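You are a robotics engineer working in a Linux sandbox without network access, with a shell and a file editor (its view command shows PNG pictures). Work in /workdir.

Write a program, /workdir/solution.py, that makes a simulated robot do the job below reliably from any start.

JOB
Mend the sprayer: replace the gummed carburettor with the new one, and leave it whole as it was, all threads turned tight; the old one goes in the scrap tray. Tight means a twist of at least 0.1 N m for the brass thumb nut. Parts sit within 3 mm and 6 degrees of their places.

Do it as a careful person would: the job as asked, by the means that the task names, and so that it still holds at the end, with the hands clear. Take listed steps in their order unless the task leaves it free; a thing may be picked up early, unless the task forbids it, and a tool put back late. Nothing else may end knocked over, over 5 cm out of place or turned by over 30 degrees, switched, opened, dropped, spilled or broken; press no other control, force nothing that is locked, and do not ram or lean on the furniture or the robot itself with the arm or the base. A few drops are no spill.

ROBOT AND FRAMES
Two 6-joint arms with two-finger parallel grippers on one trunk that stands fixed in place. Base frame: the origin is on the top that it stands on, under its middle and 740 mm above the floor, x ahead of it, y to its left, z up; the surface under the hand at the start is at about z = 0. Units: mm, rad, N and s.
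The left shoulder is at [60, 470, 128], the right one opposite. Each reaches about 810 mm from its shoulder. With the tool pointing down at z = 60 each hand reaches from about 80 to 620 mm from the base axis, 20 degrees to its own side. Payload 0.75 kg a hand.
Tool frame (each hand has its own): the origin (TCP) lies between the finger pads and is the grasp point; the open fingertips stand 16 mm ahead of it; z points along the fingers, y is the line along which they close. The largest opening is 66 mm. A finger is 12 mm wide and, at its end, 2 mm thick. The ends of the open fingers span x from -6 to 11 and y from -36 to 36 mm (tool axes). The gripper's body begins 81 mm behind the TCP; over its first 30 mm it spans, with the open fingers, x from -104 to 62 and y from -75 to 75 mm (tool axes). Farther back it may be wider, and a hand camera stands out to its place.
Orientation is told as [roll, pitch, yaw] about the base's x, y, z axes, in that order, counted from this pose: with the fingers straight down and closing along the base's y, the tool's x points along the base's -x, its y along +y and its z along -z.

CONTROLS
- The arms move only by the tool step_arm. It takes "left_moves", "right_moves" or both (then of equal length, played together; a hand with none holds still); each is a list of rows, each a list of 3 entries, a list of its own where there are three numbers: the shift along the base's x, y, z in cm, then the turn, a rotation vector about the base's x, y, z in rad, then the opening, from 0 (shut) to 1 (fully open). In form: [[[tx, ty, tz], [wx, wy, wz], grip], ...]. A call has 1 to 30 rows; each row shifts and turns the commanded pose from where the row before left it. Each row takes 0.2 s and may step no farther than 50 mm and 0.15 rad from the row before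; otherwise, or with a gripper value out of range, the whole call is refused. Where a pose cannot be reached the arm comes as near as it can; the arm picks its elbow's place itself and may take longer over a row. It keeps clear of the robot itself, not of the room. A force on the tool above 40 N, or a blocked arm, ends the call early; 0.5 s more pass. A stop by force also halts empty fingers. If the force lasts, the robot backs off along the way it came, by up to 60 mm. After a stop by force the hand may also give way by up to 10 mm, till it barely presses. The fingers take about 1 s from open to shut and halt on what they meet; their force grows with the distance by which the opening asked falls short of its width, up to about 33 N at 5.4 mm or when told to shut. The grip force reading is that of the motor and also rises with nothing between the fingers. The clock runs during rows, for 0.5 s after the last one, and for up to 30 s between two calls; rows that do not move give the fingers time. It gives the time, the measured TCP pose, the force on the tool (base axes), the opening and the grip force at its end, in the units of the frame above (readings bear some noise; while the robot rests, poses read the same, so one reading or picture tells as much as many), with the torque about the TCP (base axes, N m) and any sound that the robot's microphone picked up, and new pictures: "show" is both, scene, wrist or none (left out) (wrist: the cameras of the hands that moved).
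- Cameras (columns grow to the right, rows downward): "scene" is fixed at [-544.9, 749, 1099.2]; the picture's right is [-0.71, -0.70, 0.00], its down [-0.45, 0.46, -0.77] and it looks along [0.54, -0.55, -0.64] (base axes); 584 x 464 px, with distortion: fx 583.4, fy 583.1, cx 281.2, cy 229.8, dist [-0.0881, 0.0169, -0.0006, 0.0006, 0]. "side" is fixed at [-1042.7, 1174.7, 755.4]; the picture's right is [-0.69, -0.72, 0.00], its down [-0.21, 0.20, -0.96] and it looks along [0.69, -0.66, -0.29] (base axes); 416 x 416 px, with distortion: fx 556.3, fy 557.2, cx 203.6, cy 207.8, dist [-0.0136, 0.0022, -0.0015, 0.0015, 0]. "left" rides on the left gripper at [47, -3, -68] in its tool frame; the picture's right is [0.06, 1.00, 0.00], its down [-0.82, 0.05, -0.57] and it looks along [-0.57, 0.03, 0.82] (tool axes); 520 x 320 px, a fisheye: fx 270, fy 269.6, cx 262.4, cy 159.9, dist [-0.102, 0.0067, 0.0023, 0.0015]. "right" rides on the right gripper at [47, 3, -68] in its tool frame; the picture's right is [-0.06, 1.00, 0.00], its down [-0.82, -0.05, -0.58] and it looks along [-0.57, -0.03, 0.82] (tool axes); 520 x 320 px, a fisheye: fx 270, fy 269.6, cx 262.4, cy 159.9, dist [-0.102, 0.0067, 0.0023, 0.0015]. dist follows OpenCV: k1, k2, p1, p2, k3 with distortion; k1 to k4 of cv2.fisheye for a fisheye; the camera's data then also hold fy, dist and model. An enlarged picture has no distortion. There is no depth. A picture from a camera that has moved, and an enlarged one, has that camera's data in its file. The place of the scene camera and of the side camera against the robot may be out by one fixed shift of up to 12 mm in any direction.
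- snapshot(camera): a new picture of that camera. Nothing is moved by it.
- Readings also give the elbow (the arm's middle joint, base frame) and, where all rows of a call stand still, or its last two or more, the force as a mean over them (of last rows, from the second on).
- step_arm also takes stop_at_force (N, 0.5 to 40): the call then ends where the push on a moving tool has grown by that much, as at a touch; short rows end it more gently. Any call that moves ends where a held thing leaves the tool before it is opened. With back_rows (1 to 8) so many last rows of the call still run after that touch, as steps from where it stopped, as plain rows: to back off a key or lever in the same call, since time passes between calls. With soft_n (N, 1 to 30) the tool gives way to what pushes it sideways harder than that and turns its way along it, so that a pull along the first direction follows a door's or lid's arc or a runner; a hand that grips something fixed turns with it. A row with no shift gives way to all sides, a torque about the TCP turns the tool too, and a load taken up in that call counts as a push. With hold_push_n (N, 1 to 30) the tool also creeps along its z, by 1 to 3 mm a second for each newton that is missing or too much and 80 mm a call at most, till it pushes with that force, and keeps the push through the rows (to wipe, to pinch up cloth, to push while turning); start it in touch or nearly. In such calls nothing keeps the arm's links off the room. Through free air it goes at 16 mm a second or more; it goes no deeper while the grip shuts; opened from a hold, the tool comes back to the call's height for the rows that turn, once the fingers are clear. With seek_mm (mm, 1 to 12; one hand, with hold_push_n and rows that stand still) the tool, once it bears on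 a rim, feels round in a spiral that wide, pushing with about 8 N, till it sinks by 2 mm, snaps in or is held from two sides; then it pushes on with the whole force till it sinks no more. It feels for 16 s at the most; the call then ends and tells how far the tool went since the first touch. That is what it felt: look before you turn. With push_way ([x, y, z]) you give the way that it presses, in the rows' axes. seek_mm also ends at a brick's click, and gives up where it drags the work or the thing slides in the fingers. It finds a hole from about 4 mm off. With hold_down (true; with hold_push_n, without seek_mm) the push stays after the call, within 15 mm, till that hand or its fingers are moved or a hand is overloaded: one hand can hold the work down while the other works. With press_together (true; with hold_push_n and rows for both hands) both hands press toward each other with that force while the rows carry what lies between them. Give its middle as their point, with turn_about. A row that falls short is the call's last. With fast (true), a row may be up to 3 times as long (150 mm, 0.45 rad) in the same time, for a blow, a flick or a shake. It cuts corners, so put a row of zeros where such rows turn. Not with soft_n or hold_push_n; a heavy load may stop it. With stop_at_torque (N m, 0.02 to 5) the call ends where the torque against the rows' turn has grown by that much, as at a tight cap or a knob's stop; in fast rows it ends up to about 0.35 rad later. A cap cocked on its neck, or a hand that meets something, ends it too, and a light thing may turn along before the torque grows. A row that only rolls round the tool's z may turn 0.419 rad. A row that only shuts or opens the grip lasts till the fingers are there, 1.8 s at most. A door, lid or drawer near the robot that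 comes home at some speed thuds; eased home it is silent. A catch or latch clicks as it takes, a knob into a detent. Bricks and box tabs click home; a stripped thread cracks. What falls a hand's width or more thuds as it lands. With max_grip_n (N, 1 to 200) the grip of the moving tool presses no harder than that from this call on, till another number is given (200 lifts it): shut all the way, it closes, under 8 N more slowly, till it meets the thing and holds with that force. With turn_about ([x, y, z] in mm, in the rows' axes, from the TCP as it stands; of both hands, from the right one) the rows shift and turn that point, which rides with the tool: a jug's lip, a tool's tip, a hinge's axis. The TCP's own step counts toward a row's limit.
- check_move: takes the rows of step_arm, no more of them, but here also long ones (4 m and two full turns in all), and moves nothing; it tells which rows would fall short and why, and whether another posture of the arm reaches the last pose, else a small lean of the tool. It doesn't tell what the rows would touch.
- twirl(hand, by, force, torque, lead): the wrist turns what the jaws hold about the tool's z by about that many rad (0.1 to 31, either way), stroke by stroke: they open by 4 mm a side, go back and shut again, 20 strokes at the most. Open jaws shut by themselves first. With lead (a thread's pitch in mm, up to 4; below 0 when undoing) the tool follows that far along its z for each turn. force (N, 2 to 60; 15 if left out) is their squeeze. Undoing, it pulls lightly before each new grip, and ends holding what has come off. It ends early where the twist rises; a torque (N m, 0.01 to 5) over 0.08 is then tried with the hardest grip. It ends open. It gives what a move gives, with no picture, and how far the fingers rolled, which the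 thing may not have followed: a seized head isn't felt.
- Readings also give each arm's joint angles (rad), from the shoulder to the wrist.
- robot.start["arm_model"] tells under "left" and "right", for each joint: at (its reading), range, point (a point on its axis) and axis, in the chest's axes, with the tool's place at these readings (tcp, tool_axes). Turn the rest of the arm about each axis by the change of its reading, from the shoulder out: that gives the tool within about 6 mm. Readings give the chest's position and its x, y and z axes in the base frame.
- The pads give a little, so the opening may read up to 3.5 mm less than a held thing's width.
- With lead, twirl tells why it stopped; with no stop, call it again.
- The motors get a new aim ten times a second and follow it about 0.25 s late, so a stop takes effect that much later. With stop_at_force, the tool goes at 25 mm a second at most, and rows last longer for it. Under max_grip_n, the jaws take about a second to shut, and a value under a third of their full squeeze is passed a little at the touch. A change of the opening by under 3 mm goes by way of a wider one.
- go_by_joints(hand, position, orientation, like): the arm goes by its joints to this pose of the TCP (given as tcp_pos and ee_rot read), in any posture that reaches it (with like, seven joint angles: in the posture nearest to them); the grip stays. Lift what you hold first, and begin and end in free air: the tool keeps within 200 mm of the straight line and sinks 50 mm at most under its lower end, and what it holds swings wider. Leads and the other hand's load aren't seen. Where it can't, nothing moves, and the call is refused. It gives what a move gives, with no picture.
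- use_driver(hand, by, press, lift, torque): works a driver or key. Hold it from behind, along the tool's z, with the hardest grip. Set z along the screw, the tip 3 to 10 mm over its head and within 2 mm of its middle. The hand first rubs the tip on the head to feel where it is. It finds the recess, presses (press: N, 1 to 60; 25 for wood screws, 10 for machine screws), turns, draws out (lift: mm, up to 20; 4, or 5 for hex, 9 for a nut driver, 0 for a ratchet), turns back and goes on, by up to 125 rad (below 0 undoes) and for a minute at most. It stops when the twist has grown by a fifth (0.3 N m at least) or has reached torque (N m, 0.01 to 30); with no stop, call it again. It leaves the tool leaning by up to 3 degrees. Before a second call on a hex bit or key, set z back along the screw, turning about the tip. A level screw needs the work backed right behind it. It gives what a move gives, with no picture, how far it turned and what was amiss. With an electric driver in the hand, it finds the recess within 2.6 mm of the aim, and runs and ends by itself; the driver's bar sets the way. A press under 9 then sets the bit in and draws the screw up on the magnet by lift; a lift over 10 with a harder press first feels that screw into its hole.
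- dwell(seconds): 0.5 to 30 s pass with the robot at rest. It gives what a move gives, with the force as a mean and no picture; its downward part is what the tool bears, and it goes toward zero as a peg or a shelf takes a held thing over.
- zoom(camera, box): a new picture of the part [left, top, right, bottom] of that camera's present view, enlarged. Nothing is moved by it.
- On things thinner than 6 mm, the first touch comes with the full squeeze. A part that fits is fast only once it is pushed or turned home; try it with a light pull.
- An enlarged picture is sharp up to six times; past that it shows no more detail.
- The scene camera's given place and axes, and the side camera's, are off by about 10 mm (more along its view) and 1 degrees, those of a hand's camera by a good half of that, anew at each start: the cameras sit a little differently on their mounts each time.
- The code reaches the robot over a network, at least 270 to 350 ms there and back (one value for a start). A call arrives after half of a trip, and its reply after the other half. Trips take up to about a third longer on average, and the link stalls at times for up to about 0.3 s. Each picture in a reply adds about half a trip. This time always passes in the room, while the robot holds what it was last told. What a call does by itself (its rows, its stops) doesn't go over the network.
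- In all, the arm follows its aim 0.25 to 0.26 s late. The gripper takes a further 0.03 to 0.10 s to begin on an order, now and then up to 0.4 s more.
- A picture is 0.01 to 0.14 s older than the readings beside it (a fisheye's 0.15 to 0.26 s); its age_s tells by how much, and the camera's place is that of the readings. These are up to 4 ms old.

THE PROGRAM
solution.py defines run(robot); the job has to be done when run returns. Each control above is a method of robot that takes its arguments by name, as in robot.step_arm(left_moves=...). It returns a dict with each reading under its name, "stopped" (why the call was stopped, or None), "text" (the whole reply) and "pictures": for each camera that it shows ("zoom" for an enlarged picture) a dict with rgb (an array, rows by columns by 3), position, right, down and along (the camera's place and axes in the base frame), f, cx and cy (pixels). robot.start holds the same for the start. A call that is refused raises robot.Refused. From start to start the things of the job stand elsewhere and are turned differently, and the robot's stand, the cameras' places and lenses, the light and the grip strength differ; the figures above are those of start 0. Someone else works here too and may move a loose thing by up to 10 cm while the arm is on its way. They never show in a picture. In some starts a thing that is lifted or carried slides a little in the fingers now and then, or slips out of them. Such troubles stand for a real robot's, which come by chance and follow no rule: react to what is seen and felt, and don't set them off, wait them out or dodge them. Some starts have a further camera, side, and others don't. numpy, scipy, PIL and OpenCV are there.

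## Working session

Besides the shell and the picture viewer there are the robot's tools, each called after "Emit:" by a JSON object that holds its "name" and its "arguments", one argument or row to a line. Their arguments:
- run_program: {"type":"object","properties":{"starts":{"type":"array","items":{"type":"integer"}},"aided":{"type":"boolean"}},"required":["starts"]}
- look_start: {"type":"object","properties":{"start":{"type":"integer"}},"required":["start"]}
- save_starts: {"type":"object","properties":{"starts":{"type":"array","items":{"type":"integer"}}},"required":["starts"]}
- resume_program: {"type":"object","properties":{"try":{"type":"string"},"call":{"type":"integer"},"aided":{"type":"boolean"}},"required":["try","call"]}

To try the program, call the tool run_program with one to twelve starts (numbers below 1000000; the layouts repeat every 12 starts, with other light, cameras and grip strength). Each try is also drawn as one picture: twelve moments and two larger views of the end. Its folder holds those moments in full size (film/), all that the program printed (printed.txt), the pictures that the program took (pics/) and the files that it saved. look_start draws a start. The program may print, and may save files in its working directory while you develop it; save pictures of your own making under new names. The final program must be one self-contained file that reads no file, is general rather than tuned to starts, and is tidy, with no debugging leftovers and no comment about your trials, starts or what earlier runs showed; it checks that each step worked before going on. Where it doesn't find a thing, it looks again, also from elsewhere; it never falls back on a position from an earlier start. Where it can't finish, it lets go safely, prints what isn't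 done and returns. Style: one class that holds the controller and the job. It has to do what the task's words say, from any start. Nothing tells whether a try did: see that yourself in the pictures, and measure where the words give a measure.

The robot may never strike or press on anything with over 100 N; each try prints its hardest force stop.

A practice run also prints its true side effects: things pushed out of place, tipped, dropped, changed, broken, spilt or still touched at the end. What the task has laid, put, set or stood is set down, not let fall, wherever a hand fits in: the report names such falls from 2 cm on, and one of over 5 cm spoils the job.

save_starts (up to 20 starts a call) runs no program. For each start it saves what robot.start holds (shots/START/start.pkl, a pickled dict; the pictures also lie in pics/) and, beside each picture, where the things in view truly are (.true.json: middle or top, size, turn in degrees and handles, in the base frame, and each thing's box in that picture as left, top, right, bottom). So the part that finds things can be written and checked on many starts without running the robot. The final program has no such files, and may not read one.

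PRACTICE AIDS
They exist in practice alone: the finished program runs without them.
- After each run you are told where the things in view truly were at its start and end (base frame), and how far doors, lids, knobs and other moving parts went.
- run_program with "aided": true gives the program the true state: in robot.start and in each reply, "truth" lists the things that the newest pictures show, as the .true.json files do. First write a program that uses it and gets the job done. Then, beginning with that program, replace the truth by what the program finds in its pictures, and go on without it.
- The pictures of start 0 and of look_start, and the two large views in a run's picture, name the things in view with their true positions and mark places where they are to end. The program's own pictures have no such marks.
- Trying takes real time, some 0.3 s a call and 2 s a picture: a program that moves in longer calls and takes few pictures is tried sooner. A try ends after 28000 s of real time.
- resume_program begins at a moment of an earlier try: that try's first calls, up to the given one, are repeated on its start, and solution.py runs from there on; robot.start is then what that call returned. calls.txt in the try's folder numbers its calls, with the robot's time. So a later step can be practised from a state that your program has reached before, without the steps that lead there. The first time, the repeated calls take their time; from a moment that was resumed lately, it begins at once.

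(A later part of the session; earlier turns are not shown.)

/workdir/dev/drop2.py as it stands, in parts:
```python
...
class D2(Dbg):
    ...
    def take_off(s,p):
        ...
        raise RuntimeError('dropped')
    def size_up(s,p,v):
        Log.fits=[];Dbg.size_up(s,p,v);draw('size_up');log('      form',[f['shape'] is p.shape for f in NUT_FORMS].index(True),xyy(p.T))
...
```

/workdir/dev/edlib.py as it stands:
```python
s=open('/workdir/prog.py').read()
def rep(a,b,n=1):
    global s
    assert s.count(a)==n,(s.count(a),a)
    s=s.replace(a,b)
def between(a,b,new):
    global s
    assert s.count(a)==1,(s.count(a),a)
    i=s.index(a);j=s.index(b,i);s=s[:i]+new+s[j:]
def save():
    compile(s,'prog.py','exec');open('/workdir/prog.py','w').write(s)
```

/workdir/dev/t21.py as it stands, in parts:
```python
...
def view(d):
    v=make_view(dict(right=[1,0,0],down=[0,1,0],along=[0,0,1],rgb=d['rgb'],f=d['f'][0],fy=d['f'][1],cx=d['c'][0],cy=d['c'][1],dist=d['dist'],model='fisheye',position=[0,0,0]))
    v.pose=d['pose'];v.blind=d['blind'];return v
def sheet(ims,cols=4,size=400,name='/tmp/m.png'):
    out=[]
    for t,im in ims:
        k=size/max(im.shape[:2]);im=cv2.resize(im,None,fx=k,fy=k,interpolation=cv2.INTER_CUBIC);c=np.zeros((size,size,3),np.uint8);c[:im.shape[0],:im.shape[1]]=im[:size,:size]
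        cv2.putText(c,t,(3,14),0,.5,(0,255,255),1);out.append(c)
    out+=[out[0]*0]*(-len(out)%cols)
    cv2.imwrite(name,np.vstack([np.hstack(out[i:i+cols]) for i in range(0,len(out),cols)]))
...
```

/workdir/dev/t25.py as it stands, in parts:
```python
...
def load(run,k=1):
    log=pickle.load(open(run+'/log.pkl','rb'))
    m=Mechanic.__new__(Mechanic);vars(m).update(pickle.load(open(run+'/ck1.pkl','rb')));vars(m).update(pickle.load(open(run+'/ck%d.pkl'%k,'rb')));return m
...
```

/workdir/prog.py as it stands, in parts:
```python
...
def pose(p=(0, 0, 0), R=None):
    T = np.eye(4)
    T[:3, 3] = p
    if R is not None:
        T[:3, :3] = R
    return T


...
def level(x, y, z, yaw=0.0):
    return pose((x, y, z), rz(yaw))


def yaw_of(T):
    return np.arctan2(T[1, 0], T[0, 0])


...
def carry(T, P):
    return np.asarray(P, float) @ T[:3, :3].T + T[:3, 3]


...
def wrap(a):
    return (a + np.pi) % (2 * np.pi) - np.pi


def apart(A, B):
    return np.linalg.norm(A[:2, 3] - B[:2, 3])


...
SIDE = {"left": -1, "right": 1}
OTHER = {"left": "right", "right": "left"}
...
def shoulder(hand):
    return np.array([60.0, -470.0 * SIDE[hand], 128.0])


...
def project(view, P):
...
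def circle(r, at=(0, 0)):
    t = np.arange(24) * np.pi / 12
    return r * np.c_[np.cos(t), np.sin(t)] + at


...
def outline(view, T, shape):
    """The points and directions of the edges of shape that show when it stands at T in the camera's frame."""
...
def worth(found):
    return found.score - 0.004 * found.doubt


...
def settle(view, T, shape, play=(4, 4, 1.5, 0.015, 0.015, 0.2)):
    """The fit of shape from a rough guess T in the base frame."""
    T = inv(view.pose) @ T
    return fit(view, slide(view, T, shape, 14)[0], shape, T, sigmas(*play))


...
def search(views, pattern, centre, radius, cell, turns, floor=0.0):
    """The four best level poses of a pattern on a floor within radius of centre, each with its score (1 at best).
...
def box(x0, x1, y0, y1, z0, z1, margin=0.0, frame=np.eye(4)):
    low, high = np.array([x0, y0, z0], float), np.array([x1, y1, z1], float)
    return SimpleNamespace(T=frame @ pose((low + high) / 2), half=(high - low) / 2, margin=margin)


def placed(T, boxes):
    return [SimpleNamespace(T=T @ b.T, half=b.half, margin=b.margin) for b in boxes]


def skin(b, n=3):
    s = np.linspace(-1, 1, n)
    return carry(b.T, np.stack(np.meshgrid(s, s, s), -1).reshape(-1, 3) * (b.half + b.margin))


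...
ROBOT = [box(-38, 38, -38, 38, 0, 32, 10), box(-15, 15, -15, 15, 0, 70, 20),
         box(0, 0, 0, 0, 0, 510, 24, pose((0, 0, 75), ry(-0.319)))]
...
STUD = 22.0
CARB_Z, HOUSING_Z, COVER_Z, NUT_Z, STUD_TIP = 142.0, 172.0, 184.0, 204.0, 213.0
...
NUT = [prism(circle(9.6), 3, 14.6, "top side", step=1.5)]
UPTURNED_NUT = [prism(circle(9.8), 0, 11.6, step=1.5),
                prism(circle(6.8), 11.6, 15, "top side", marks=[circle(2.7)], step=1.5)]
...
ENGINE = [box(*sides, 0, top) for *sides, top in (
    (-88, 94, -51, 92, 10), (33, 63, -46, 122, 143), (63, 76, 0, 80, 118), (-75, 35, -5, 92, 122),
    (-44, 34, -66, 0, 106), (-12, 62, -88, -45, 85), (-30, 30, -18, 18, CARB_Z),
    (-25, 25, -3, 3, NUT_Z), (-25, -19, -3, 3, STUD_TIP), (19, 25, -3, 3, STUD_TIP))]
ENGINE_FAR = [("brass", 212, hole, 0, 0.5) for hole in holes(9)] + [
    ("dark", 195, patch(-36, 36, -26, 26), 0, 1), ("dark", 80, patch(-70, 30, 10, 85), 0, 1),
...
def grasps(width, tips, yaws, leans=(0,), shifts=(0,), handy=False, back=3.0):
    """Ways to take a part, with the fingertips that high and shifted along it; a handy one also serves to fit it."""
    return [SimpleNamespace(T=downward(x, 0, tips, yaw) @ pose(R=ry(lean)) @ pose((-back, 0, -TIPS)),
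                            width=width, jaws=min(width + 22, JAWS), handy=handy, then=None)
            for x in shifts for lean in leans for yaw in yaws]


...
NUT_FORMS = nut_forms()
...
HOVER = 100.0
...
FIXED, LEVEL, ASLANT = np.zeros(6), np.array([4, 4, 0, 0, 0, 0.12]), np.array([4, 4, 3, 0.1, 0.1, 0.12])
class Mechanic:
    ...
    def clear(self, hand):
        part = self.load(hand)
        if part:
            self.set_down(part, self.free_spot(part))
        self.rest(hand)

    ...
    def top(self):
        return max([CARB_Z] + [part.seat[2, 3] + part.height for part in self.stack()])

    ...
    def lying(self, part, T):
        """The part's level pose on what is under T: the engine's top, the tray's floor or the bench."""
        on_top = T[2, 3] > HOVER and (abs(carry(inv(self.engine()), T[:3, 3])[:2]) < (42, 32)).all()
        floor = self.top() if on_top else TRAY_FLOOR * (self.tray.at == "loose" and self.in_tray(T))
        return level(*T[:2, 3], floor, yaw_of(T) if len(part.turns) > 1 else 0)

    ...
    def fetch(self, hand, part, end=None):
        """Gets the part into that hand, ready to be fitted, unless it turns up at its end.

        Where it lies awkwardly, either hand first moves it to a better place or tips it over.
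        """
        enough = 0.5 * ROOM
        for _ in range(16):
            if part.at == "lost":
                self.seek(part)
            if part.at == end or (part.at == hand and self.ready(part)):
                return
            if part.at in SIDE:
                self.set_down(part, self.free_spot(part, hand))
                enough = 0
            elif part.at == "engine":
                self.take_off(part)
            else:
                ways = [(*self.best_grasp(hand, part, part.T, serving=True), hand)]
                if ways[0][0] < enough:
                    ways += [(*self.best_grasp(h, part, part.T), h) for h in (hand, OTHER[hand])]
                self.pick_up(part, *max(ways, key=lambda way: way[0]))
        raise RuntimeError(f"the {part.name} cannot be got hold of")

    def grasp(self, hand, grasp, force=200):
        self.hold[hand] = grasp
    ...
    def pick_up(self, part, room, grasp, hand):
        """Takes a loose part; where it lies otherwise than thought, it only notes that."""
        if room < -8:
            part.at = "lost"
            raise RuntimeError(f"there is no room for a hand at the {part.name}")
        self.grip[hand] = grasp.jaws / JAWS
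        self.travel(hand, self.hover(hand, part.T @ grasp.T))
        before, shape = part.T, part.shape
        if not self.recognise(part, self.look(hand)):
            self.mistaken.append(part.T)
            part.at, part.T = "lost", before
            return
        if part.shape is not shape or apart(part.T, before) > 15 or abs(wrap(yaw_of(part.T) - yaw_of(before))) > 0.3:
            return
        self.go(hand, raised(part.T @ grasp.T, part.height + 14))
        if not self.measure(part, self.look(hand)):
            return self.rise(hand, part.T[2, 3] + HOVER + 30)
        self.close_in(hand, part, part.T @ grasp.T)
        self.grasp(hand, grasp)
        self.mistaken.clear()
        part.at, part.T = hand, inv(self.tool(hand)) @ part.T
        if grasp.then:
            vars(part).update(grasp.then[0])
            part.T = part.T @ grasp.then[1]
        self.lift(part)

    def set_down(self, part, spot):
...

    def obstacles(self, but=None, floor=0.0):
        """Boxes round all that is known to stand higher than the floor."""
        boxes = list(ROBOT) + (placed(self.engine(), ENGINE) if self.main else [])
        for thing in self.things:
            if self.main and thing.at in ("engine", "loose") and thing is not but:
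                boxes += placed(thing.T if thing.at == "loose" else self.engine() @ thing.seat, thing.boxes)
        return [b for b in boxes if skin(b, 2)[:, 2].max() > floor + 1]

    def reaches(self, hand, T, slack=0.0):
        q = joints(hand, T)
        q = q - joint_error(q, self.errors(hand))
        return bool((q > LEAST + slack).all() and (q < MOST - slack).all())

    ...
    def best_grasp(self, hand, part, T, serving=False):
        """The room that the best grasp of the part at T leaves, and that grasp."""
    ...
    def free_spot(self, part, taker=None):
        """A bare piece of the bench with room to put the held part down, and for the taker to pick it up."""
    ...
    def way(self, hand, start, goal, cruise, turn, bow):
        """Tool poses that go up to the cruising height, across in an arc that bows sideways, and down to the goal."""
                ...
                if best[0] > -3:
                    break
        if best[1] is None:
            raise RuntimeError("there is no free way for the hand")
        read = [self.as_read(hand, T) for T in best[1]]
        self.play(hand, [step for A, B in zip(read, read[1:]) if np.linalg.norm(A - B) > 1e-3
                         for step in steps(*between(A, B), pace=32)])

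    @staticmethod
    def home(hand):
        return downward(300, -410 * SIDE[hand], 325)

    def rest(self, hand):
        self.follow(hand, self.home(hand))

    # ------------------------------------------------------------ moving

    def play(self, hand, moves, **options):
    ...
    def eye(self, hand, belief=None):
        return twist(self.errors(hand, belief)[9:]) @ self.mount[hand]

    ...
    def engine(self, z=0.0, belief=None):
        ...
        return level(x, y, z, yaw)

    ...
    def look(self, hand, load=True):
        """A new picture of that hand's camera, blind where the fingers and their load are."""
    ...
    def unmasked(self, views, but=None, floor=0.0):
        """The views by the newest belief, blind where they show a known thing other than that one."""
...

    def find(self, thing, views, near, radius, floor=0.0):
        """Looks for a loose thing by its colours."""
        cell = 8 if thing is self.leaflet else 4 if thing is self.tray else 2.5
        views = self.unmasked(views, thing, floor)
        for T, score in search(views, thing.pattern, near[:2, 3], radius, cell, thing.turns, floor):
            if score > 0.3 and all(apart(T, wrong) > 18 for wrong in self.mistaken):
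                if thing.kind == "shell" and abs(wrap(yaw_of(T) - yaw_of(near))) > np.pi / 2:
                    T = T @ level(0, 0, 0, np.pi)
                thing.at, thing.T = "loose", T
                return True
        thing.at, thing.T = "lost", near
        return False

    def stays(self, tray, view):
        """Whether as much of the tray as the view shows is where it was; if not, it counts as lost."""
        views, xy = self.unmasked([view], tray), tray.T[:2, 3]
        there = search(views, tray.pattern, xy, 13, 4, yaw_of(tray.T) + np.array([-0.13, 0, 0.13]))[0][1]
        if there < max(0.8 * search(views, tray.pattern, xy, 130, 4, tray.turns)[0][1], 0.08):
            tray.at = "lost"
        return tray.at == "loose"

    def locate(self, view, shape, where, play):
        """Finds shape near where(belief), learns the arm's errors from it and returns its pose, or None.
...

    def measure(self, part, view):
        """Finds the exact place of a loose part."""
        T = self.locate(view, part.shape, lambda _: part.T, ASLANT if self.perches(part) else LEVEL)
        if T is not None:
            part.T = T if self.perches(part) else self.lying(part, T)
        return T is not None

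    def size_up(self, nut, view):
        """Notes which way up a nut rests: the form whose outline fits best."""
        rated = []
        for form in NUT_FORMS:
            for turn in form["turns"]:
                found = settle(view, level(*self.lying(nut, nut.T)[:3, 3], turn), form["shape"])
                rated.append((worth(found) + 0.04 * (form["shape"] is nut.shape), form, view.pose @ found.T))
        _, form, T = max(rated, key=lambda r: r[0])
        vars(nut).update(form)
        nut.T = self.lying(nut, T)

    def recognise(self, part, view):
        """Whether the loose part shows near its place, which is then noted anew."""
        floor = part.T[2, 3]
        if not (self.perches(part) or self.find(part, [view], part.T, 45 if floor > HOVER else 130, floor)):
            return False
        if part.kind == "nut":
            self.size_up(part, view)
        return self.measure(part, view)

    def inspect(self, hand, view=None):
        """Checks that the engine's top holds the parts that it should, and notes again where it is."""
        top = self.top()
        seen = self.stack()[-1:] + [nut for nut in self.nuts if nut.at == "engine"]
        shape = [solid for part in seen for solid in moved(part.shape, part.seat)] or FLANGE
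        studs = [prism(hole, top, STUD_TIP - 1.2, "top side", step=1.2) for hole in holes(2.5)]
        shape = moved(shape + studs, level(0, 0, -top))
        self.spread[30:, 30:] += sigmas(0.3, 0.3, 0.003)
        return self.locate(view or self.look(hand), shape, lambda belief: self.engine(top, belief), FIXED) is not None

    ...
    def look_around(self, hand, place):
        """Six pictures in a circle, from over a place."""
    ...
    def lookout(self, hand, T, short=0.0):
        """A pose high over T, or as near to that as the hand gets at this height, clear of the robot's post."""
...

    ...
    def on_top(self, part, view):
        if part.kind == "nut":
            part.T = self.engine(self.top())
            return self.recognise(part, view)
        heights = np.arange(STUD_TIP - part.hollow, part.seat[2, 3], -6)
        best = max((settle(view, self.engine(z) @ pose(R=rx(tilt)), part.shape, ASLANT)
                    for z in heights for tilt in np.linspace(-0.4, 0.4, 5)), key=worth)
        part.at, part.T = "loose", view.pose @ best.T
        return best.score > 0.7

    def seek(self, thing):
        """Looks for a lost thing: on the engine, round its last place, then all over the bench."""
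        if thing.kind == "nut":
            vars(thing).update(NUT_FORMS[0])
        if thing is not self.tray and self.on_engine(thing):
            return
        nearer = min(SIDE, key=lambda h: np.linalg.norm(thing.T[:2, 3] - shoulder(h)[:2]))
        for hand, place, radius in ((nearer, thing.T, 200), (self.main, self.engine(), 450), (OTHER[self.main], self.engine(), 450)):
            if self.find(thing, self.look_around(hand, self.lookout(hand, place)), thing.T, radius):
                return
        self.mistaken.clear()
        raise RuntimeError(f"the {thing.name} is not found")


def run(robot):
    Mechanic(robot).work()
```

```bash
cd /workdir; cat > /tmp/e3.py <<'EOF'
exec(open('/workdir/dev/edlib.py').read())
between('    def find(self','    def stays(','''    def sightings(self, thing, views, near, radius, least, floor=0.0):
        """Poses, best first, at which the colours of a loose thing score that much at least."""
        cell = 8 if thing is self.leaflet else 4 if thing is self.tray else 2.5
        views = self.unmasked(views, thing, floor)
        for T, score in search(views, thing.pattern, near[:2, 3], radius, cell, thing.turns, floor):
            if score > least and all(apart(T, wrong) > 18 for wrong in self.mistaken):
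                flipped = thing.kind == "shell" and abs(wrap(yaw_of(T) - yaw_of(near))) > np.pi / 2
                yield T @ level(0, 0, 0, np.pi * flipped)

    def find(self, thing, views, near, radius, least=0.3):
        T = next(self.sightings(thing, views, near, radius, least), None)
        thing.at, thing.T = ("lost", near) if T is None else ("loose", T)
        return T is not None

''')
between('    def size_up(self','    def inspect(','''    def size_up(self, nut, view):
        """Notes which way up a nut rests, from the form whose outline fits best; tells whether that is a nut."""
        rated = []
        for form in NUT_FORMS:
            for turn in form["turns"]:
                found = settle(view, level(*self.lying(nut, nut.T)[:3, 3], turn), form["shape"])
                rated.append((worth(found) + 0.04 * (form["shape"] is nut.shape), form, found))
        _, form, found = max(rated, key=lambda r: r[0])
        if found.score > 0.7:
            vars(nut).update(form)
            nut.T = self.lying(nut, view.pose @ found.T)
        return found.score > 0.7

    def recognise(self, part, view, near):
        """Whether a loose part shows near that place, by its colours and then by its outline."""
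        floor = near[2, 3]
        guesses = self.sightings(part, [view], near, 45 if floor > HOVER else 130, 0.2, floor)
        for T in [near] if floor > HOVER and part.kind != "nut" else guesses:
            part.T = T
            if (part.kind != "nut" or self.size_up(part, view)) and self.measure(part, view):
                part.at = "loose"
                return True
        part.at, part.T = "lost", near
        return False

''')
between('    @staticmethod\n    def perches','    def size_up(','''    def measure(self, part, view):
        """Finds the exact place of a loose part; one that has fallen on the studs may lie aslant."""
        aslant = part.T[2, 3] > HOVER and part.kind != "nut"
        T = self.locate(view, part.shape, lambda _: part.T, ASLANT if aslant else LEVEL)
        if T is not None:
            part.T = T if aslant else self.lying(part, T)
        return T is not None

''')
rep('''        if not self.recognise(part, self.look(hand)):
            self.mistaken.append(part.T)
            part.at, part.T = "lost", before
            return
''','''        if not self.recognise(part, self.look(hand), before):
            return self.mistaken.append(before)
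''')
rep('''        if room < -8:
            part.at = "lost"
''','''        if room < -8:
            part.at = "lost"
            self.mistaken.append(part.T)
''')
rep('''            part.T = self.engine(self.top())
            return self.recognise(part, view)
''','''            return self.recognise(part, view, self.engine(self.top()))
''')
between('        nearer = min(','\n\ndef run(','''        nearer = min(SIDE, key=lambda h: np.linalg.norm(thing.T[:2, 3] - shoulder(h)[:2]))
        rounds = []
        for hand, place, radius in ((nearer, thing.T, 200), (self.main, self.engine(), 450),
                                    (OTHER[self.main], self.engine(), 450)):
            rounds.append(self.look_around(hand, self.lookout(hand, place)))
            if self.find(thing, rounds[-1], thing.T, radius):
                return
        if thing.kind != "nut" or not any(self.find(thing, views, thing.T, 450, 0.25) for views in rounds):
            self.mistaken.clear()
            raise RuntimeError(f"the {thing.name} is not found")
''')
between('''            if part.at in SIDE:
                self.set_down(part, self.free_spot(part, hand))''','        raise RuntimeError(f"the {part.name} cannot be got','''            if part.at in SIDE:
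                tipped = part.grasps[0].then or self.hold[part.at].then
                self.set_down(part, self.free_spot(part, part.at if tipped else hand))
                enough = 0
            elif part.at == "engine":
                self.take_off(part)
            else:
                takers = SIDE if part.grasps[0].then else [hand]
                ways = [(*self.best_grasp(h, part, part.T, serving=True), h) for h in takers]
                if max(way[0] for way in ways) < enough:
                    ways += [(*self.best_grasp(h, part, part.T), h) for h in (hand, OTHER[hand])]
                self.pick_up(part, *max(ways, key=lambda way: way[0]))
''')
save()
EOF
python3 /tmp/e3.py; sed -i 's/Log.fits=\[\];Dbg.size_up(s,p,v);draw(.size_up.);log(\(.*\))$/Log.fits=[];r=Dbg.size_up(s,p,v);draw("size_up");log(\1);return r/' dev/drop2.py; grep -n "size_up" dev/drop2.py
```

```text
20:    def size_up(s,p,v):
21:        Log.fits=[];r=Dbg.size_up(s,p,v);draw("size_up");log('      form',[f['shape'] is p.shape for f in NUT_FORMS].index(True),xyy(p.T));return r
```

Emit:
{"name": "run_program", "arguments": {
  "starts": [326,328,329],
  "aided": true
}}

```text
start 326: the program ran to its end; ended at 349 s after 169 calls; force stops 0; side effects: none; picture: runs/036_start326/film.png
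truly, at the start (base frame, mm): new carburettor middle [205.0, -102.0, 15.0], turned -6.0 degrees; cream filter housing middle [145.0, 60.0, 178.0], turned -90.0 degrees; black filter cover middle [145.0, 60.0, 194.0], turned -90.0 degrees; brass thumb nut middle [145.0, 82.0, 211.0], turned -90.0 degrees; brass thumb nut middle [145.0, 38.0, 211.0], turned -90.0 degrees; gummed carburettor middle [141.0, 60.0, 157.0], turned -90.0 degrees; scrap tray top [13.0, -211.0, 4.0], turned 110.0 degrees
truly, at the end (base frame, mm): new carburettor middle [205.0, -102.0, 15.0], turned -6.0 degrees; cream filter housing middle [145.0, 60.0, 178.0], turned -90.0 degrees; black filter cover middle [145.0, 60.0, 194.0], turned -90.0 degrees; brass thumb nut middle [38.0, 194.0, 8.0], turned -110.0 degrees; brass thumb nut middle [203.0, 256.0, 8.0], turned 75.0 degrees; gummed carburettor middle [140.0, 60.0, 157.0], turned -90.0 degrees; scrap tray top [13.0, -211.0, 4.0], turned 110.0 degrees; carburettor leaflet middle [445.0, 32.0, 133.0], turned -106.0 degrees
DROPPED [([159.0, 58.0, 211.0], 0), ([145.0, 38.0, 211.0], 0)]
Trying to take off the first nut: dropped
DROPPED [([38.0, 194.0, 8.0], 0), ([142.0, 50.0, 212.0], 0)]
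Trying to take off the second nut: dropped
END [([38.0, 194.0, 8.0], 0), ([203.0, 256.0, 8.0], 0)]

start 328: the program ran to its end; ended at 575 s after 312 calls; force stops 0; side effects: filter nut on the floor; picture: runs/036_start328/film.png
truly, at the start (base frame, mm): new carburettor middle [208.0, -155.0, 16.0], turned -162.0 degrees; cream filter housing middle [145.0, -40.0, 178.0], turned -90.0 degrees; black filter cover middle [145.0, -40.0, 194.0], turned -90.0 degrees; brass thumb nut middle [145.0, -18.0, 211.0], turned -90.0 degrees; brass thumb nut middle [145.0, -62.0, 211.0], turned -90.0 degrees; gummed carburettor middle [140.0, -40.0, 157.0], turned -90.0 degrees; scrap tray top [39.0, -201.0, 4.0], turned -112.0 degrees; scrap tray middle [39.0, -201.0, 12.0], turned -112.0 degrees
truly, at the end (base frame, mm): new carburettor middle [208.0, -155.0, 16.0], turned -162.0 degrees; cream filter housing middle [145.0, -40.0, 178.0], turned -90.0 degrees; black filter cover middle [146.0, -40.0, 194.0], turned -90.0 degrees; brass thumb nut middle [202.0, -280.0, 8.0], turned -81.0 degrees; gummed carburettor middle [140.0, -40.0, 157.0], turned -90.0 degrees; scrap tray top [39.0, -201.0, 4.0], turned -112.0 degrees; scrap tray middle [39.0, -201.0, 12.0], turned -112.0 degrees; carburettor leaflet middle [402.0, 81.0, 133.0], turned -85.0 degrees
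DROPPED [([158.0, -33.0, 213.0], 90), ([145.0, -62.0, 211.0], 0)]
Trying to take off the first nut: dropped
DROPPED [([306.0, -221.0, 8.0], 0), ([-404.0, -349.0, -732.0], 0)]
Trying to take off the second nut: dropped
Trying to take off the second nut: there is no room for a hand at the thumb nut
Trying to take off the second nut: there is no room for a hand at the thumb nut
END [([202.0, -280.0, 8.0], 0)]

start 329: the program ran to its end; ended at 520 s after 263 calls; force stops 0; side effects: none; picture: runs/036_start329/film.png
truly, at the start (base frame, mm): new carburettor middle [-3.0, -147.0, 15.0], turned -36.0 degrees; cream filter housing middle [145.0, -40.0, 178.0], turned -90.0 degrees; black filter cover middle [145.0, -40.0, 194.0], turned -90.0 degrees; brass thumb nut middle [145.0, -18.0, 211.0], turned -90.0 degrees; brass thumb nut middle [145.0, -62.0, 211.0], turned -90.0 degrees; gummed carburettor middle [140.0, -40.0, 157.0], turned -90.0 degrees; scrap tray top [142.0, -291.0, 4.0], turned -101.0 degrees; scrap tray middle [142.0, -291.0, 12.0], turned -101.0 degrees
truly, at the end (base frame, mm): new carburettor middle [-3.0, -147.0, 15.0], turned -36.0 degrees; cream filter housing middle [145.0, -40.0, 178.0], turned -90.0 degrees; black filter cover middle [145.0, -40.0, 194.0], turned -90.0 degrees; brass thumb nut middle [-5.0, -250.0, 8.0], turned -168.0 degrees; brass thumb nut middle [141.0, -50.0, 212.0], turned 24.0 degrees; gummed carburettor middle [140.0, -40.0, 157.0], turned -90.0 degrees; scrap tray top [142.0, -291.0, 4.0], turned -101.0 degrees; scrap tray middle [142.0, -291.0, 12.0], turned -101.0 degrees
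DROPPED [([175.0, 97.0, 10.0], 90), ([145.0, -62.0, 211.0], 0)]
Trying to take off the first nut: dropped
DROPPED [([308.0, -282.0, 8.0], 0), ([141.0, -50.0, 212.0], 0)]
Trying to take off the second nut: dropped
END [([-5.0, -250.0, 8.0], 0), ([141.0, -50.0, 212.0], 0)]
```

```bash
cd /workdir; awk '/DROPPED/{n++} n==2' runs/036_start329/trace.txt | grep -v "look_around\|aim\|close_in\|RECOVER\|TRUTH" | cut -c1-120 | head -44; awk '/DROPPED/{n++} n==1' runs/036_start329/trace.txt | grep "release\|held\|form" | cut -c1-120
```

```text
DROPPED [([308.0, -282.0, 8.0], 0), ([141.0, -50.0, 212.0], 0)]
183 t=385 l recover n=1 [299.3 405.1 332.7] [-0.9  0.   1.1] F [-3.3  0.6 -3.8] Mz -0.02 o 54.0 g 0.1 
184 t=387 r recover n=1 [139.2 -52.2 269.6] [  -0.2    0.6 -120.5] F [2.6 6.9 5.3] Mz 0.02 o 48.1 g 0.1 
185 t=388 r recover.rise n=1 [138.8 -52.6 281.5] [  -0.2    0.5 -120.7] F [ -1.7 -12.6  -8.1] Mz -0.01 o 48.1 g 0.2 
187 t=394 r follow n=21 [139.5 -39.3 270.9] [-0.6  1.8 79.7] F [-1.2 -6.4 -3. ] Mz 0.02 o 66.0 g 0.1 
    fit 32 inspect 0.67 doubt 0.7 [-0.1  0.   0.5] [ 0.   0.1 -0.1]
    fit 33 sits 0.29 doubt 0.2 [-0.1 -0.   3.6] [-0. -0. -0.]
    search 1 brass 0.42 [108.  -47.3 204.    0. ] 0.0s next 0.39
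    fit 34 size_up 0.51 doubt 16.2 [-15.9   2.   -0.1] [-0.  -0.1  4.3]
      form 0 [108.  -47.3 204.    0. ]
    fit 35 size_up 0.60 doubt 2.7 [0.6 5.4 0.1] [ -0.    0.1 -10. ]
      form 0 [108.  -67.3 204.    0. ]
    fit 36 size_up 0.95 doubt 0.1 [ 1.3 -0.  -0.2] [-0.1 -0.  -1.1]
      form 0 [139.3 -49.9 204.    0. ]
    fit 37 measure 0.96 doubt 0.0 [-0. -0. -0.] [-0.  -0.  -0.4]
191 t=404 r follow n=19 [140.8 -49.9 324. ] [ -0.6  -1.7 -60.3] F [ -3.3 -16.2 -10.7] Mz 0.06 o 39.9 g 0.2 
    search 1 brass 0.43 [104.3 -29.9 204.    0. ] 0.0s next 0.26
    fit 38 size_up 0.53 doubt 1.5 [-1.3  0.3 -0. ] [-0.   0.1 13.5]
      form 0 [104.3 -29.9 204.    0. ]
    fit 39 size_up 0.52 doubt 4.1 [ 7.8 -2.1  0.1] [0.  0.1 1.2]
      form 0 [116.8 -59.9 204.    0. ]
    fit 40 size_up 0.55 doubt 0.3 [ 2.1  1.  -0. ] [-0.   0.1  0.5]
      form 0 [146.8 -37.4 204.    0. ]
193 t=413 r follow n=19 [143.2 -37.8 262.4] [ 0.7  2.5 78.4] F [ 3.2 15.   6.3] Mz 0.02 o 66.1 g 0.1 
    fit 41 inspect 0.72 doubt 0.2 [-0.2 -0.   0.2] [ 0.   0.1 -0.1]
    fit 42 sits 0.18 doubt 0.2 [-0.1  0.1  2.9] [-0. -0. -0.]
    search 1 brass 0.37 [107.9 -64.8 204.    0. ] 0.0s next 0.30
    fit 43 size_up 0.59 doubt 0.2 [0.  1.8 0. ] [-0.  -0.   0.7]
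      form 0 [107.9 -64.8 204.    0. ]
    fit 44 size_up 0.58 doubt 2.0 [-3.7 -4.1 -0.3] [ 0.   0.2 -0.2]
      form 0 [112.9 -44.8 204.    0. ]
197 t=418 r confirms n=3 [143.4 -37.9 260.9] [  2.5   0.8 135.5] F [ 2.7 15.3  6.7] Mz -0.02 o 66.1 g 0.1 
    search 1 brass 0.45 [140.4 -49.8 204.    0. ] 0.0s next 0.44
    fit 45 size_up 0.58 doubt 6.1 [9.8 0.  0. ] [0.  0.  2.9]
      form 0 [145.4 -82.3 204.    0. ]
    fit 46 size_up 0.38 doubt 0.2 [ 0.9 -1.7 -0.2] [ 0.  -0.  -0.6]
      form 0 [150.4 -17.3 204.    0. ]
199 t=422 r confirms n=3 [143.7 -38.3 261.2] [ 0.6  2.5 79.1] F [ 0.6  2.5 -1.5] Mz 0.0 o 66.1 g 0.1 
200 t=427 r follow n=20 [138.5 -52.  321.8] [ -0.6  -2.6 -69.6] F [ 0.  -1.5  0.4] Mz 0.09 o 66.1 g 0.0 
    search 6 brass 0.24 [ -20.7 -164.9    0.     0. ] 0.1s next 0.23
212 t=439 r follow n=1 [142.8 -42.  314.3] [   0.3   -0.2 -131.9] F [ 1.9 10.5  9.1] Mz -0.05 o 66.1 g 0.0 
    search 6 brass 0.26 [ 309.3 -284.9    0.     0. ] 0.4s next 0.23
224 t=454 r follow n=15 [ 298.5 -410.3  327.4] [ 0.5  2.3 -0.4] F [-1.9 -0.3 -5.8] Mz -0.01 o 66.1 g 0.0 
225 t=458 l follow n=15 [128.3  40.9 310.6] [ 0.2 -1.7 68.1] F [ -2.6  15.9 -12.1] Mz -0.06 o 54.0 g 0.1 
      form 0 [108.1 -64.9 204.    0. ]
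      form 0 [113.1 -44.9 204.    0. ]
      form 0 [145.6 -82.4 204.    0. ]
      form 0 [150.6 -17.4 204.    0. ]
      form 1 [174.   96.    0.   85.1]
      form 1 [171.   95.2   0.   86.5]
      held [ 9.2 -0.  17.3] [ 0.3 50.9  0.3]
      held [ 9.4  0.  17.7] [ 0.2 48.6  0.2]
111 t=227 l release n=1 [109.1  99.7  21.6] [  1.1 -48.6 -30.3] F [-0.8 -3.2 -1.5] Mz 0.1 o 39.7 g 0.0 
      form 0 [111.2  98.2   0.    0. ]
      held [ 1.4 -0.1 19.1] [ 0.7  0.1 89.5]
      held [ 1.4 -0.1 19. ] [ 0.9  0.  89.5]
134 t=278 r release n=1 [ 305.9 -280.1   17.8] [ 0.5 -0.4 89.8] F [-2.5 -2.1 -1.4] Mz -0.01 o 40.3 g 0.1 
      held [ 1.7 -0.  18.5] [ 0.  -0.3 -0. ]
```

```bash
cd /workdir; cat > /tmp/e4.py <<'EOF'
exec(open('/workdir/dev/edlib.py').read())
rep('''    (-44, 34, -66, 0, 106), (-12, 62, -88, -45, 85), (-30, 30, -18, 18, CARB_Z),
    (-25, 25, -3, 3, NUT_Z), (-25, -19, -3, 3, STUD_TIP), (19, 25, -3, 3, STUD_TIP))]
''','''    (-44, 34, -66, 0, 106), (-12, 62, -88, -45, 85), (-30, 30, -18, 18, CARB_Z), (-25, 25, -3, 3, NUT_Z))]
ENGINE += [box(x - 3, x + 3, -3, 3, NUT_Z, STUD_TIP) for x in (-STUD, STUD)]
''')
between('    def obstacles(self','    def reaches(','''    def others(self, but):
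        """The other things whose places are known, each with its pose."""
        return [(thing, thing.T if thing.at == "loose" else self.engine() @ thing.seat)
                for thing in self.things if thing.at in ("engine", "loose") and thing is not but]

    def obstacles(self, but=None, floor=0.0):
        """Boxes round all that is known to stand higher than the floor."""
        if self.main is None:
            return ROBOT
        boxes = ROBOT + placed(self.engine(), ENGINE)
        boxes += [b for thing, T in self.others(but) for b in placed(T, thing.boxes)]
        return [b for b in boxes if skin(b, 2)[:, 2].max() > floor + 1]

''')
rep('''        for T, score in search(views, thing.pattern, near[:2, 3], radius, cell, thing.turns, floor):
            if score > least and all(apart(T, wrong) > 18 for wrong in self.mistaken):
''','''        pattern = thing.pattern[:1] if floor > HOVER else thing.pattern
        for T, score in search(views, pattern, near[:2, 3], radius, cell, thing.turns, floor):
            if score > least and self.vacant(thing, T):
''')
rep('''    def sightings(self''','''    def vacant(self, thing, T):
        """Whether T is neither another thing's place nor one where this thing was looked for in vain."""
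        taken = self.mistaken + [place for other, place in self.others(thing) if abs(place[2, 3] - T[2, 3]) < 10]
        return all(apart(T, place) > 16 for place in taken)

    def sightings(self''')
rep('''        if found.score > 0.7:
            vars(nut).update(form)
            nut.T = self.lying(nut, view.pose @ found.T)
        return found.score > 0.7
''','''        if found.score < 0.7 or not self.vacant(nut, view.pose @ found.T):
            return False
        vars(nut).update(form)
        nut.T = self.lying(nut, view.pose @ found.T)
        return True
''')
rep('''        guesses = self.sightings(part, [view], near, 45 if floor > HOVER else 130, 0.2, floor)
        for T in [near] if floor > HOVER and part.kind != "nut" else guesses:
''','''        guesses, radius = ([near], 45) if floor > HOVER else ([], 130)
        for T in guesses + list(self.sightings(part, [view], near, radius, 0.2, floor)):
''')
save()
EOF
python3 /tmp/e4.py; python3 -c "import sys;sys.path[:0]=['dev'];import drop2"
```

```text
(no output)
```

Emit:
{"name": "run_program", "arguments": {
  "starts": [327,329,330,331,332,333],
  "aided": true
}}

```text
start 327: the program ran to its end; ended at 400 s after 191 calls; force stops 0; side effects: none; picture: runs/037_start327/film.png
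truly, at the start (base frame, mm): new carburettor middle [257.0, 176.0, 15.0], turned -119.0 degrees; cream filter housing middle [155.0, 40.0, 178.0], turned 90.0 degrees; black filter cover middle [155.0, 40.0, 194.0], turned 90.0 degrees; brass thumb nut middle [155.0, 18.0, 211.0], turned 90.0 degrees; brass thumb nut middle [155.0, 62.0, 211.0], turned 90.0 degrees; gummed carburettor middle [159.0, 40.0, 157.0], turned 90.0 degrees; scrap tray top [235.0, 390.0, 4.0], turned 90.0 degrees; scrap tray middle [235.0, 390.0, 12.0], turned 90.0 degrees
truly, at the end (base frame, mm): new carburettor middle [257.0, 176.0, 15.0], turned -119.0 degrees; cream filter housing middle [155.0, 40.0, 178.0], turned 90.0 degrees; black filter cover middle [155.0, 40.0, 194.0], turned 90.0 degrees; brass thumb nut middle [138.0, 219.0, 8.0], turned -49.0 degrees; brass thumb nut middle [21.0, 222.0, 8.0], turned 166.0 degrees; gummed carburettor middle [160.0, 40.0, 157.0], turned 90.0 degrees; scrap tray top [235.0, 390.0, 4.0], turned 90.0 degrees; carburettor leaflet middle [-171.0, 69.0, 133.0], turned 93.0 degrees; scrap tray middle [235.0, 390.0, 12.0], turned 90.0 degrees
DROPPED [([169.0, 13.0, 211.0], 0), ([155.0, 62.0, 211.0], 0)]
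Trying to take off the first nut: dropped
DROPPED [([138.0, 219.0, 8.0], 0), ([158.0, 42.0, 212.0], 0)]
Trying to take off the second nut: dropped
END [([138.0, 219.0, 8.0], 0), ([21.0, 222.0, 8.0], 0)]

start 329: the program ran to its end; ended at 424 s after 203 calls; force stops 0; side effects: none; picture: runs/037_start329/film.png
truly, at the start (base frame, mm): new carburettor middle [-3.0, -147.0, 15.0], turned -36.0 degrees; cream filter housing middle [145.0, -40.0, 178.0], turned -90.0 degrees; black filter cover middle [145.0, -40.0, 194.0], turned -90.0 degrees; brass thumb nut middle [145.0, -18.0, 211.0], turned -90.0 degrees; brass thumb nut middle [145.0, -62.0, 211.0], turned -90.0 degrees; gummed carburettor middle [140.0, -40.0, 157.0], turned -90.0 degrees; scrap tray top [142.0, -291.0, 4.0], turned -101.0 degrees; scrap tray middle [142.0, -291.0, 12.0], turned -101.0 degrees
truly, at the end (base frame, mm): new carburettor middle [-3.0, -147.0, 15.0], turned -36.0 degrees; cream filter housing middle [145.0, -40.0, 178.0], turned -90.0 degrees; black filter cover middle [145.0, -40.0, 194.0], turned -90.0 degrees; brass thumb nut middle [308.0, -282.0, 8.0], turned -11.0 degrees; brass thumb nut middle [-9.0, -251.0, 8.0], turned 159.0 degrees; gummed carburettor middle [140.0, -40.0, 157.0], turned -90.0 degrees; scrap tray top [142.0, -291.0, 4.0], turned -101.0 degrees; scrap tray middle [142.0, -291.0, 12.0], turned -101.0 degrees
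DROPPED [([150.0, -38.0, 211.0], 0), ([145.0, -62.0, 211.0], 0)]
Trying to take off the first nut: dropped
DROPPED [([308.0, -282.0, 8.0], 0), ([145.0, -62.0, 216.0], 0)]
Trying to take off the second nut: dropped
Trying to take off the second nut: stopped in row 13 (right hand): the held thing left the tool; the commanded pose is now the measured one
END [([308.0, -282.0, 8.0], 0), ([-9.0, -251.0, 8.0], 0)]

start 330: the program ran to its end; ended at 2023 s after 1221 calls; force stops 0; side effects: filter nut on the floor; picture: runs/037_start330/film.png
truly, at the start (base frame, mm): new carburettor middle [302.0, -26.0, 15.0], turned -3.0 degrees; cream filter housing middle [155.0, 40.0, 178.0], turned 90.0 degrees; black filter cover middle [155.0, 40.0, 194.0], turned 90.0 degrees; brass thumb nut middle [155.0, 18.0, 211.0], turned 90.0 degrees; brass thumb nut middle [155.0, 62.0, 211.0], turned 90.0 degrees; gummed carburettor middle [159.0, 40.0, 157.0], turned 90.0 degrees; scrap tray top [230.0, 286.0, 4.0], turned 75.0 degrees; scrap tray middle [230.0, 286.0, 12.0], turned 75.0 degrees
truly, at the end (base frame, mm): new carburettor middle [302.0, -26.0, 15.0], turned -3.0 degrees; cream filter housing middle [155.0, 40.0, 178.0], turned 90.0 degrees; yellow filter foam middle [155.0, 40.0, 187.0], turned 90.0 degrees; black filter cover middle [155.0, 40.0, 194.0], turned 90.0 degrees; brass thumb nut middle [58.0, 219.0, 8.0], turned 4.0 degrees; brass thumb nut middle [1953.0, 436.0, -730.0], turned 84.0 degrees; gummed carburettor middle [160.0, 40.0, 157.0], turned 90.0 degrees; scrap tray top [230.0, 286.0, 4.0], turned 75.0 degrees; scrap tray middle [230.0, 286.0, 12.0], turned 75.0 degrees; carburettor leaflet middle [-185.0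, 101.0, 133.0], turned 91.0 degrees
DROPPED [([145.0, 42.0, 211.0], 180), ([155.0, 62.0, 211.0], 0)]
Trying to take off the first nut: dropped
DROPPED [([58.0, 219.0, 8.0], 180), ([1953.0, 436.0, -730.0], 41)]
Trying to take off the second nut: dropped
Trying to take off the second nut: there is no room for a hand at the thumb nut
Trying to take off the second nut: the thumb nut is not found
Trying to take off the second nut: there is no room for a hand at the thumb nut
Trying to take off the second nut: the thumb nut is not found
Trying to take off the second nut: there is no room for a hand at the thumb nut
Trying to take off the second nut: the thumb nut is not found
Trying to take off the second nut: there is no room for a hand at the thumb nut
FAILED
END [([58.0, 219.0, 8.0], 180), ([1953.0, 436.0, -730.0], 41)]

start 331: the program ran to its end; ended at 617 s after 402 calls; force stops 0; side effects: filter nut is still touched; picture: runs/037_start331/film.png
truly, at the start (base frame, mm): new carburettor middle [160.0, -203.0, 15.0], turned 27.0 degrees; cream filter housing middle [145.0, -40.0, 178.0], turned -90.0 degrees; black filter cover middle [145.0, -40.0, 194.0], turned -90.0 degrees; brass thumb nut middle [145.0, -18.0, 211.0], turned -90.0 degrees; brass thumb nut middle [145.0, -62.0, 211.0], turned -90.0 degrees; gummed carburettor middle [140.0, -40.0, 157.0], turned -90.0 degrees; scrap tray top [28.0, -171.0, 4.0], turned 6.0 degrees
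truly, at the end (base frame, mm): new carburettor middle [160.0, -203.0, 15.0], turned 27.0 degrees; cream filter housing middle [145.0, -40.0, 178.0], turned -90.0 degrees; yellow filter foam middle [145.0, -40.0, 187.0], turned -90.0 degrees; black filter cover middle [145.0, -40.0, 194.0], turned -90.0 degrees; brass thumb nut middle [16.0, -38.0, 53.0], turned -46.0 degrees; brass thumb nut middle [145.0, -62.0, 211.0], turned -90.0 degrees; gummed carburettor middle [140.0, -40.0, 157.0], turned -90.0 degrees; scrap tray top [28.0, -171.0, 4.0], turned 6.0 degrees; carburettor leaflet middle [401.0, -1.0, 133.0], turned -109.0 degrees; scrap tray middle [28.0, -171.0, 12.0], turned 6.0 degrees
DROPPED [([16.0, -38.0, 53.0], 0), ([145.0, -62.0, 211.0], 0)]
Trying to take off the first nut: dropped
Trying to take off the first nut: the thumb nut is not found
Trying to take off the first nut: the thumb nut is not found
Trying to take off the first nut: the thumb nut is not found
Trying to take off the first nut: the thumb nut is not found
Trying to take off the first nut: the thumb nut is not found
Trying to take off the first nut: the thumb nut is not found
Trying to take off the first nut: the thumb nut is not found
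FAILED
END [([16.0, -38.0, 53.0], 0), ([145.0, -62.0, 211.0], 0)]

start 332: the program ran to its end; ended at 347 s after 170 calls; force stops 0; side effects: none; picture: runs/037_start332/film.png
truly, at the start (base frame, mm): new carburettor middle [224.0, -113.0, 15.0], turned -107.0 degrees; cream filter housing middle [145.0, 60.0, 178.0], turned -90.0 degrees; yellow filter foam middle [145.0, 60.0, 186.0], turned -90.0 degrees; black filter cover middle [145.0, 60.0, 194.0], turned -90.0 degrees; brass thumb nut middle [145.0, 82.0, 211.0], turned -90.0 degrees; brass thumb nut middle [145.0, 38.0, 211.0], turned -90.0 degrees; gummed carburettor middle [141.0, 60.0, 157.0], turned -90.0 degrees; scrap tray top [16.0, -196.0, 4.0], turned 179.0 degrees
truly, at the end (base frame, mm): new carburettor middle [224.0, -113.0, 15.0], turned -107.0 degrees; cream filter housing middle [145.0, 60.0, 178.0], turned -90.0 degrees; yellow filter foam middle [145.0, 60.0, 187.0], turned -90.0 degrees; black filter cover middle [145.0, 60.0, 194.0], turned -90.0 degrees; brass thumb nut middle [46.0, 196.0, 8.0], turned 80.0 degrees; brass thumb nut middle [180.0, 240.0, 8.0], turned 56.0 degrees; gummed carburettor middle [141.0, 60.0, 157.0], turned -90.0 degrees; scrap tray top [16.0, -196.0, 4.0], turned 179.0 degrees; carburettor leaflet middle [410.0, -68.0, 133.0], turned -81.0 degrees
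DROPPED [([149.0, 64.0, 211.0], 0), ([145.0, 38.0, 211.0], 0)]
Trying to take off the first nut: dropped
DROPPED [([46.0, 196.0, 8.0], 0), ([126.0, 46.0, 212.0], 0)]
Trying to take off the second nut: dropped
END [([46.0, 196.0, 8.0], 0), ([180.0, 240.0, 8.0], 0)]

start 333: the program ran to its end; ended at 337 s after 168 calls; force stops 0; side effects: none; picture: runs/037_start333/film.png
truly, at the start (base frame, mm): new carburettor middle [277.0, 192.0, 15.0], turned -44.0 degrees; cream filter housing middle [155.0, 40.0, 178.0], turned 90.0 degrees; black filter cover middle [155.0, 40.0, 194.0], turned 90.0 degrees; brass thumb nut middle [155.0, 18.0, 211.0], turned 90.0 degrees; brass thumb nut middle [155.0, 62.0, 211.0], turned 90.0 degrees; gummed carburettor middle [159.0, 40.0, 157.0], turned 90.0 degrees; scrap tray top [235.0, 390.0, 4.0], turned 90.0 degrees; scrap tray middle [235.0, 390.0, 12.0], turned 90.0 degrees
truly, at the end (base frame, mm): new carburettor middle [277.0, 192.0, 15.0], turned -44.0 degrees; cream filter housing middle [155.0, 40.0, 178.0], turned 90.0 degrees; black filter cover middle [155.0, 40.0, 194.0], turned 90.0 degrees; brass thumb nut middle [169.0, 236.0, 8.0], turned 178.0 degrees; brass thumb nut middle [49.0, 221.0, 8.0], turned -10.0 degrees; gummed carburettor middle [160.0, 40.0, 157.0], turned 90.0 degrees; scrap tray top [235.0, 390.0, 4.0], turned 90.0 degrees; scrap tray middle [235.0, 390.0, 12.0], turned 90.0 degrees; carburettor leaflet middle [-179.0, -91.0, 133.0], turned 96.0 degrees
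DROPPED [([174.0, 24.0, 211.0], 0), ([155.0, 62.0, 211.0], 0)]
Trying to take off the first nut: dropped
DROPPED [([169.0, 236.0, 8.0], 0), ([162.0, 34.0, 212.0], 0)]
Trying to take off the second nut: dropped
END [([169.0, 236.0, 8.0], 0), ([49.0, 221.0, 8.0], 0)]
```

```bash
cd /workdir; awk '/DROPPED/{n++} n==1' runs/037_start330/trace.txt | grep "fit\|form\|held\|release" | cut -c1-120; ls runs/037_start330/fits | head -30 | xargs; grep -c . runs/037_start331/trace.txt; grep "stopped\|blocked\|force on" runs/037_start331/trace.txt | head -3
```

```text
    fit 12 inspect 0.75 doubt 0.8 [-0.3 -0.2  0.5] [-0.1 -0.  -0.1]
    fit 13 sits 0.32 doubt 0.4 [-0.1  0.1  4.6] [-0. -0.  0.]
    fit 14 size_up 0.64 doubt 2.3 [ 4.4 -3.7 -0. ] [ 0.   0.2 -4.1]
      form 0 [145.9  39.4 204.   88.5]
    fit 15 size_up 1.00 doubt 0.1 [-0.4  0.4  0.4] [ 0.  -0.   1.5]
      form 0 [135.5  42.3 204.    0. ]
    fit 16 measure 1.00 doubt 0.0 [-0.  -0.1  0.1] [ 0.  -0.   0.9]
    fit 17 size_up 0.98 doubt 0.1 [ 0.5  0.8 -0.1] [-0.  -0.  -1.5]
      form 0 [136.   42.9 204.    0. ]
    fit 18 measure 0.98 doubt 0.0 [ 0.  0. -0.] [-0.  -0.  -0.4]
    fit 19 measure 0.93 doubt 0.1 [ 0.2 -0.7  0.2] [-0.   0.  -0.3]
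    fit 20 check_hold 1.00 doubt 1.1 [-0.2 -0.4 -1.7] [ 1.6 -0.9  0. ]
      held [-0.1  0.  20.5] [  -1.7   -0.8 -120.1]
    fit 21 check_hold 1.00 doubt 0.2 [-0.1 -0.3 -0.6] [ 0.5 -0.4  0. ]
      held [-0.3  0.1 21.1] [  -2.2   -1.1 -120.1]
 88 t=187 l release n=1 [ 54.6 218.9  18.1] [ 0.2 -2.9 59.8] F [-0.1 -2.  -1.4] Mz -0.01 o 40.2 g 0.1 
    fit 22 inspect 0.83 doubt 0.6 [-0.4  0.   0.5] [-0.  0. -0.]
    fit 23 check_hold 0.92 doubt 0.1 [-0.3  0.1 -0.5] [0.1 0.6 0. ]
      held [ 0.3  0.1 18.5] [-0.1  0.6 -0. ]
000_find_mount.jpg 001_find_mount.jpg 002_inspect.jpg 003_inspect.jpg 004_inspect.jpg 005_inspect.jpg 006_inspect.jpg 007_inspect.jpg 008_inspect.jpg 009_inspect.jpg 010_inspect.jpg 011_check_hold.jpg 012_inspect.jpg 013_sits.jpg 014_size_up.jpg 015_size_up.jpg 016_measure.jpg 017_size_up.jpg 018_measure.jpg 019_measure.jpg 020_check_hold.jpg 021_check_hold.jpg 022_inspect.jpg 023_check_hold.jpg 024_inspect.jpg 025_sits.jpg 026_size_up.jpg 027_size_up.jpg 028_size_up.jpg 029_measure.jpg
397
```

```bash
cd /workdir; cat > dev/t27.py <<'EOF'
from t21 import *
def fits(run):
    with open(run+'/fits.pkl','rb') as h:
        while 1:
            try:yield pickle.load(h)
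            except Exception:return
def view_of(d):
    v=view(dict(d,pose=np.eye(4),blind=None));v.blind=np.unpackbits(d['blind'])[:320*520].reshape(320,520)>0;return v
def crop(v,T,shape=None,k=6,h=32):
    u,w=project(v,carry(T,(0,0,8))).astype(int);im=cv2.resize(cv2.copyMakeBorder(v.rgb,h,h,h,h,0)[w:w+2*h,u:u+2*h],None,fx=k,fy=k,interpolation=cv2.INTER_CUBIC)
    if shape:
        for p in (project(v,carry(T,outline(v,T,shape)[0]))-[u-h,w-h]+.5)*k-.5:cv2.circle(im,(int(round(p[0])),int(round(p[1]))),1,(0,255,0),-1)
    return im[...,::-1]
if __name__=='__main__':
    ims=[]
    for d in fits('/workdir/runs/037_start330'):
        if d['n'] in(15,17,19,20):
            v=view_of(d);f=settle(v,d['T'],UPTURNED_NUT);g=settle(v,d['T'],NUT);print(d['n'],f.score,f.doubt,g.score)
            ims+=[('raw',crop(v,d['T'],h=45)),('up',crop(v,f.T,UPTURNED_NUT,h=45))]
    sheet(ims,4,300)
EOF
cd dev; python3 t27.py
```

```text
15 0.8319327731092437 0.12233961133511793 1.0
17 0.7355371900826446 0.0910523603428887 1.0
19 0.7983193277310925 0.4673701402343784 0.8928571428571429
20 0.7647058823529411 0.24968779918300185 1.0
```

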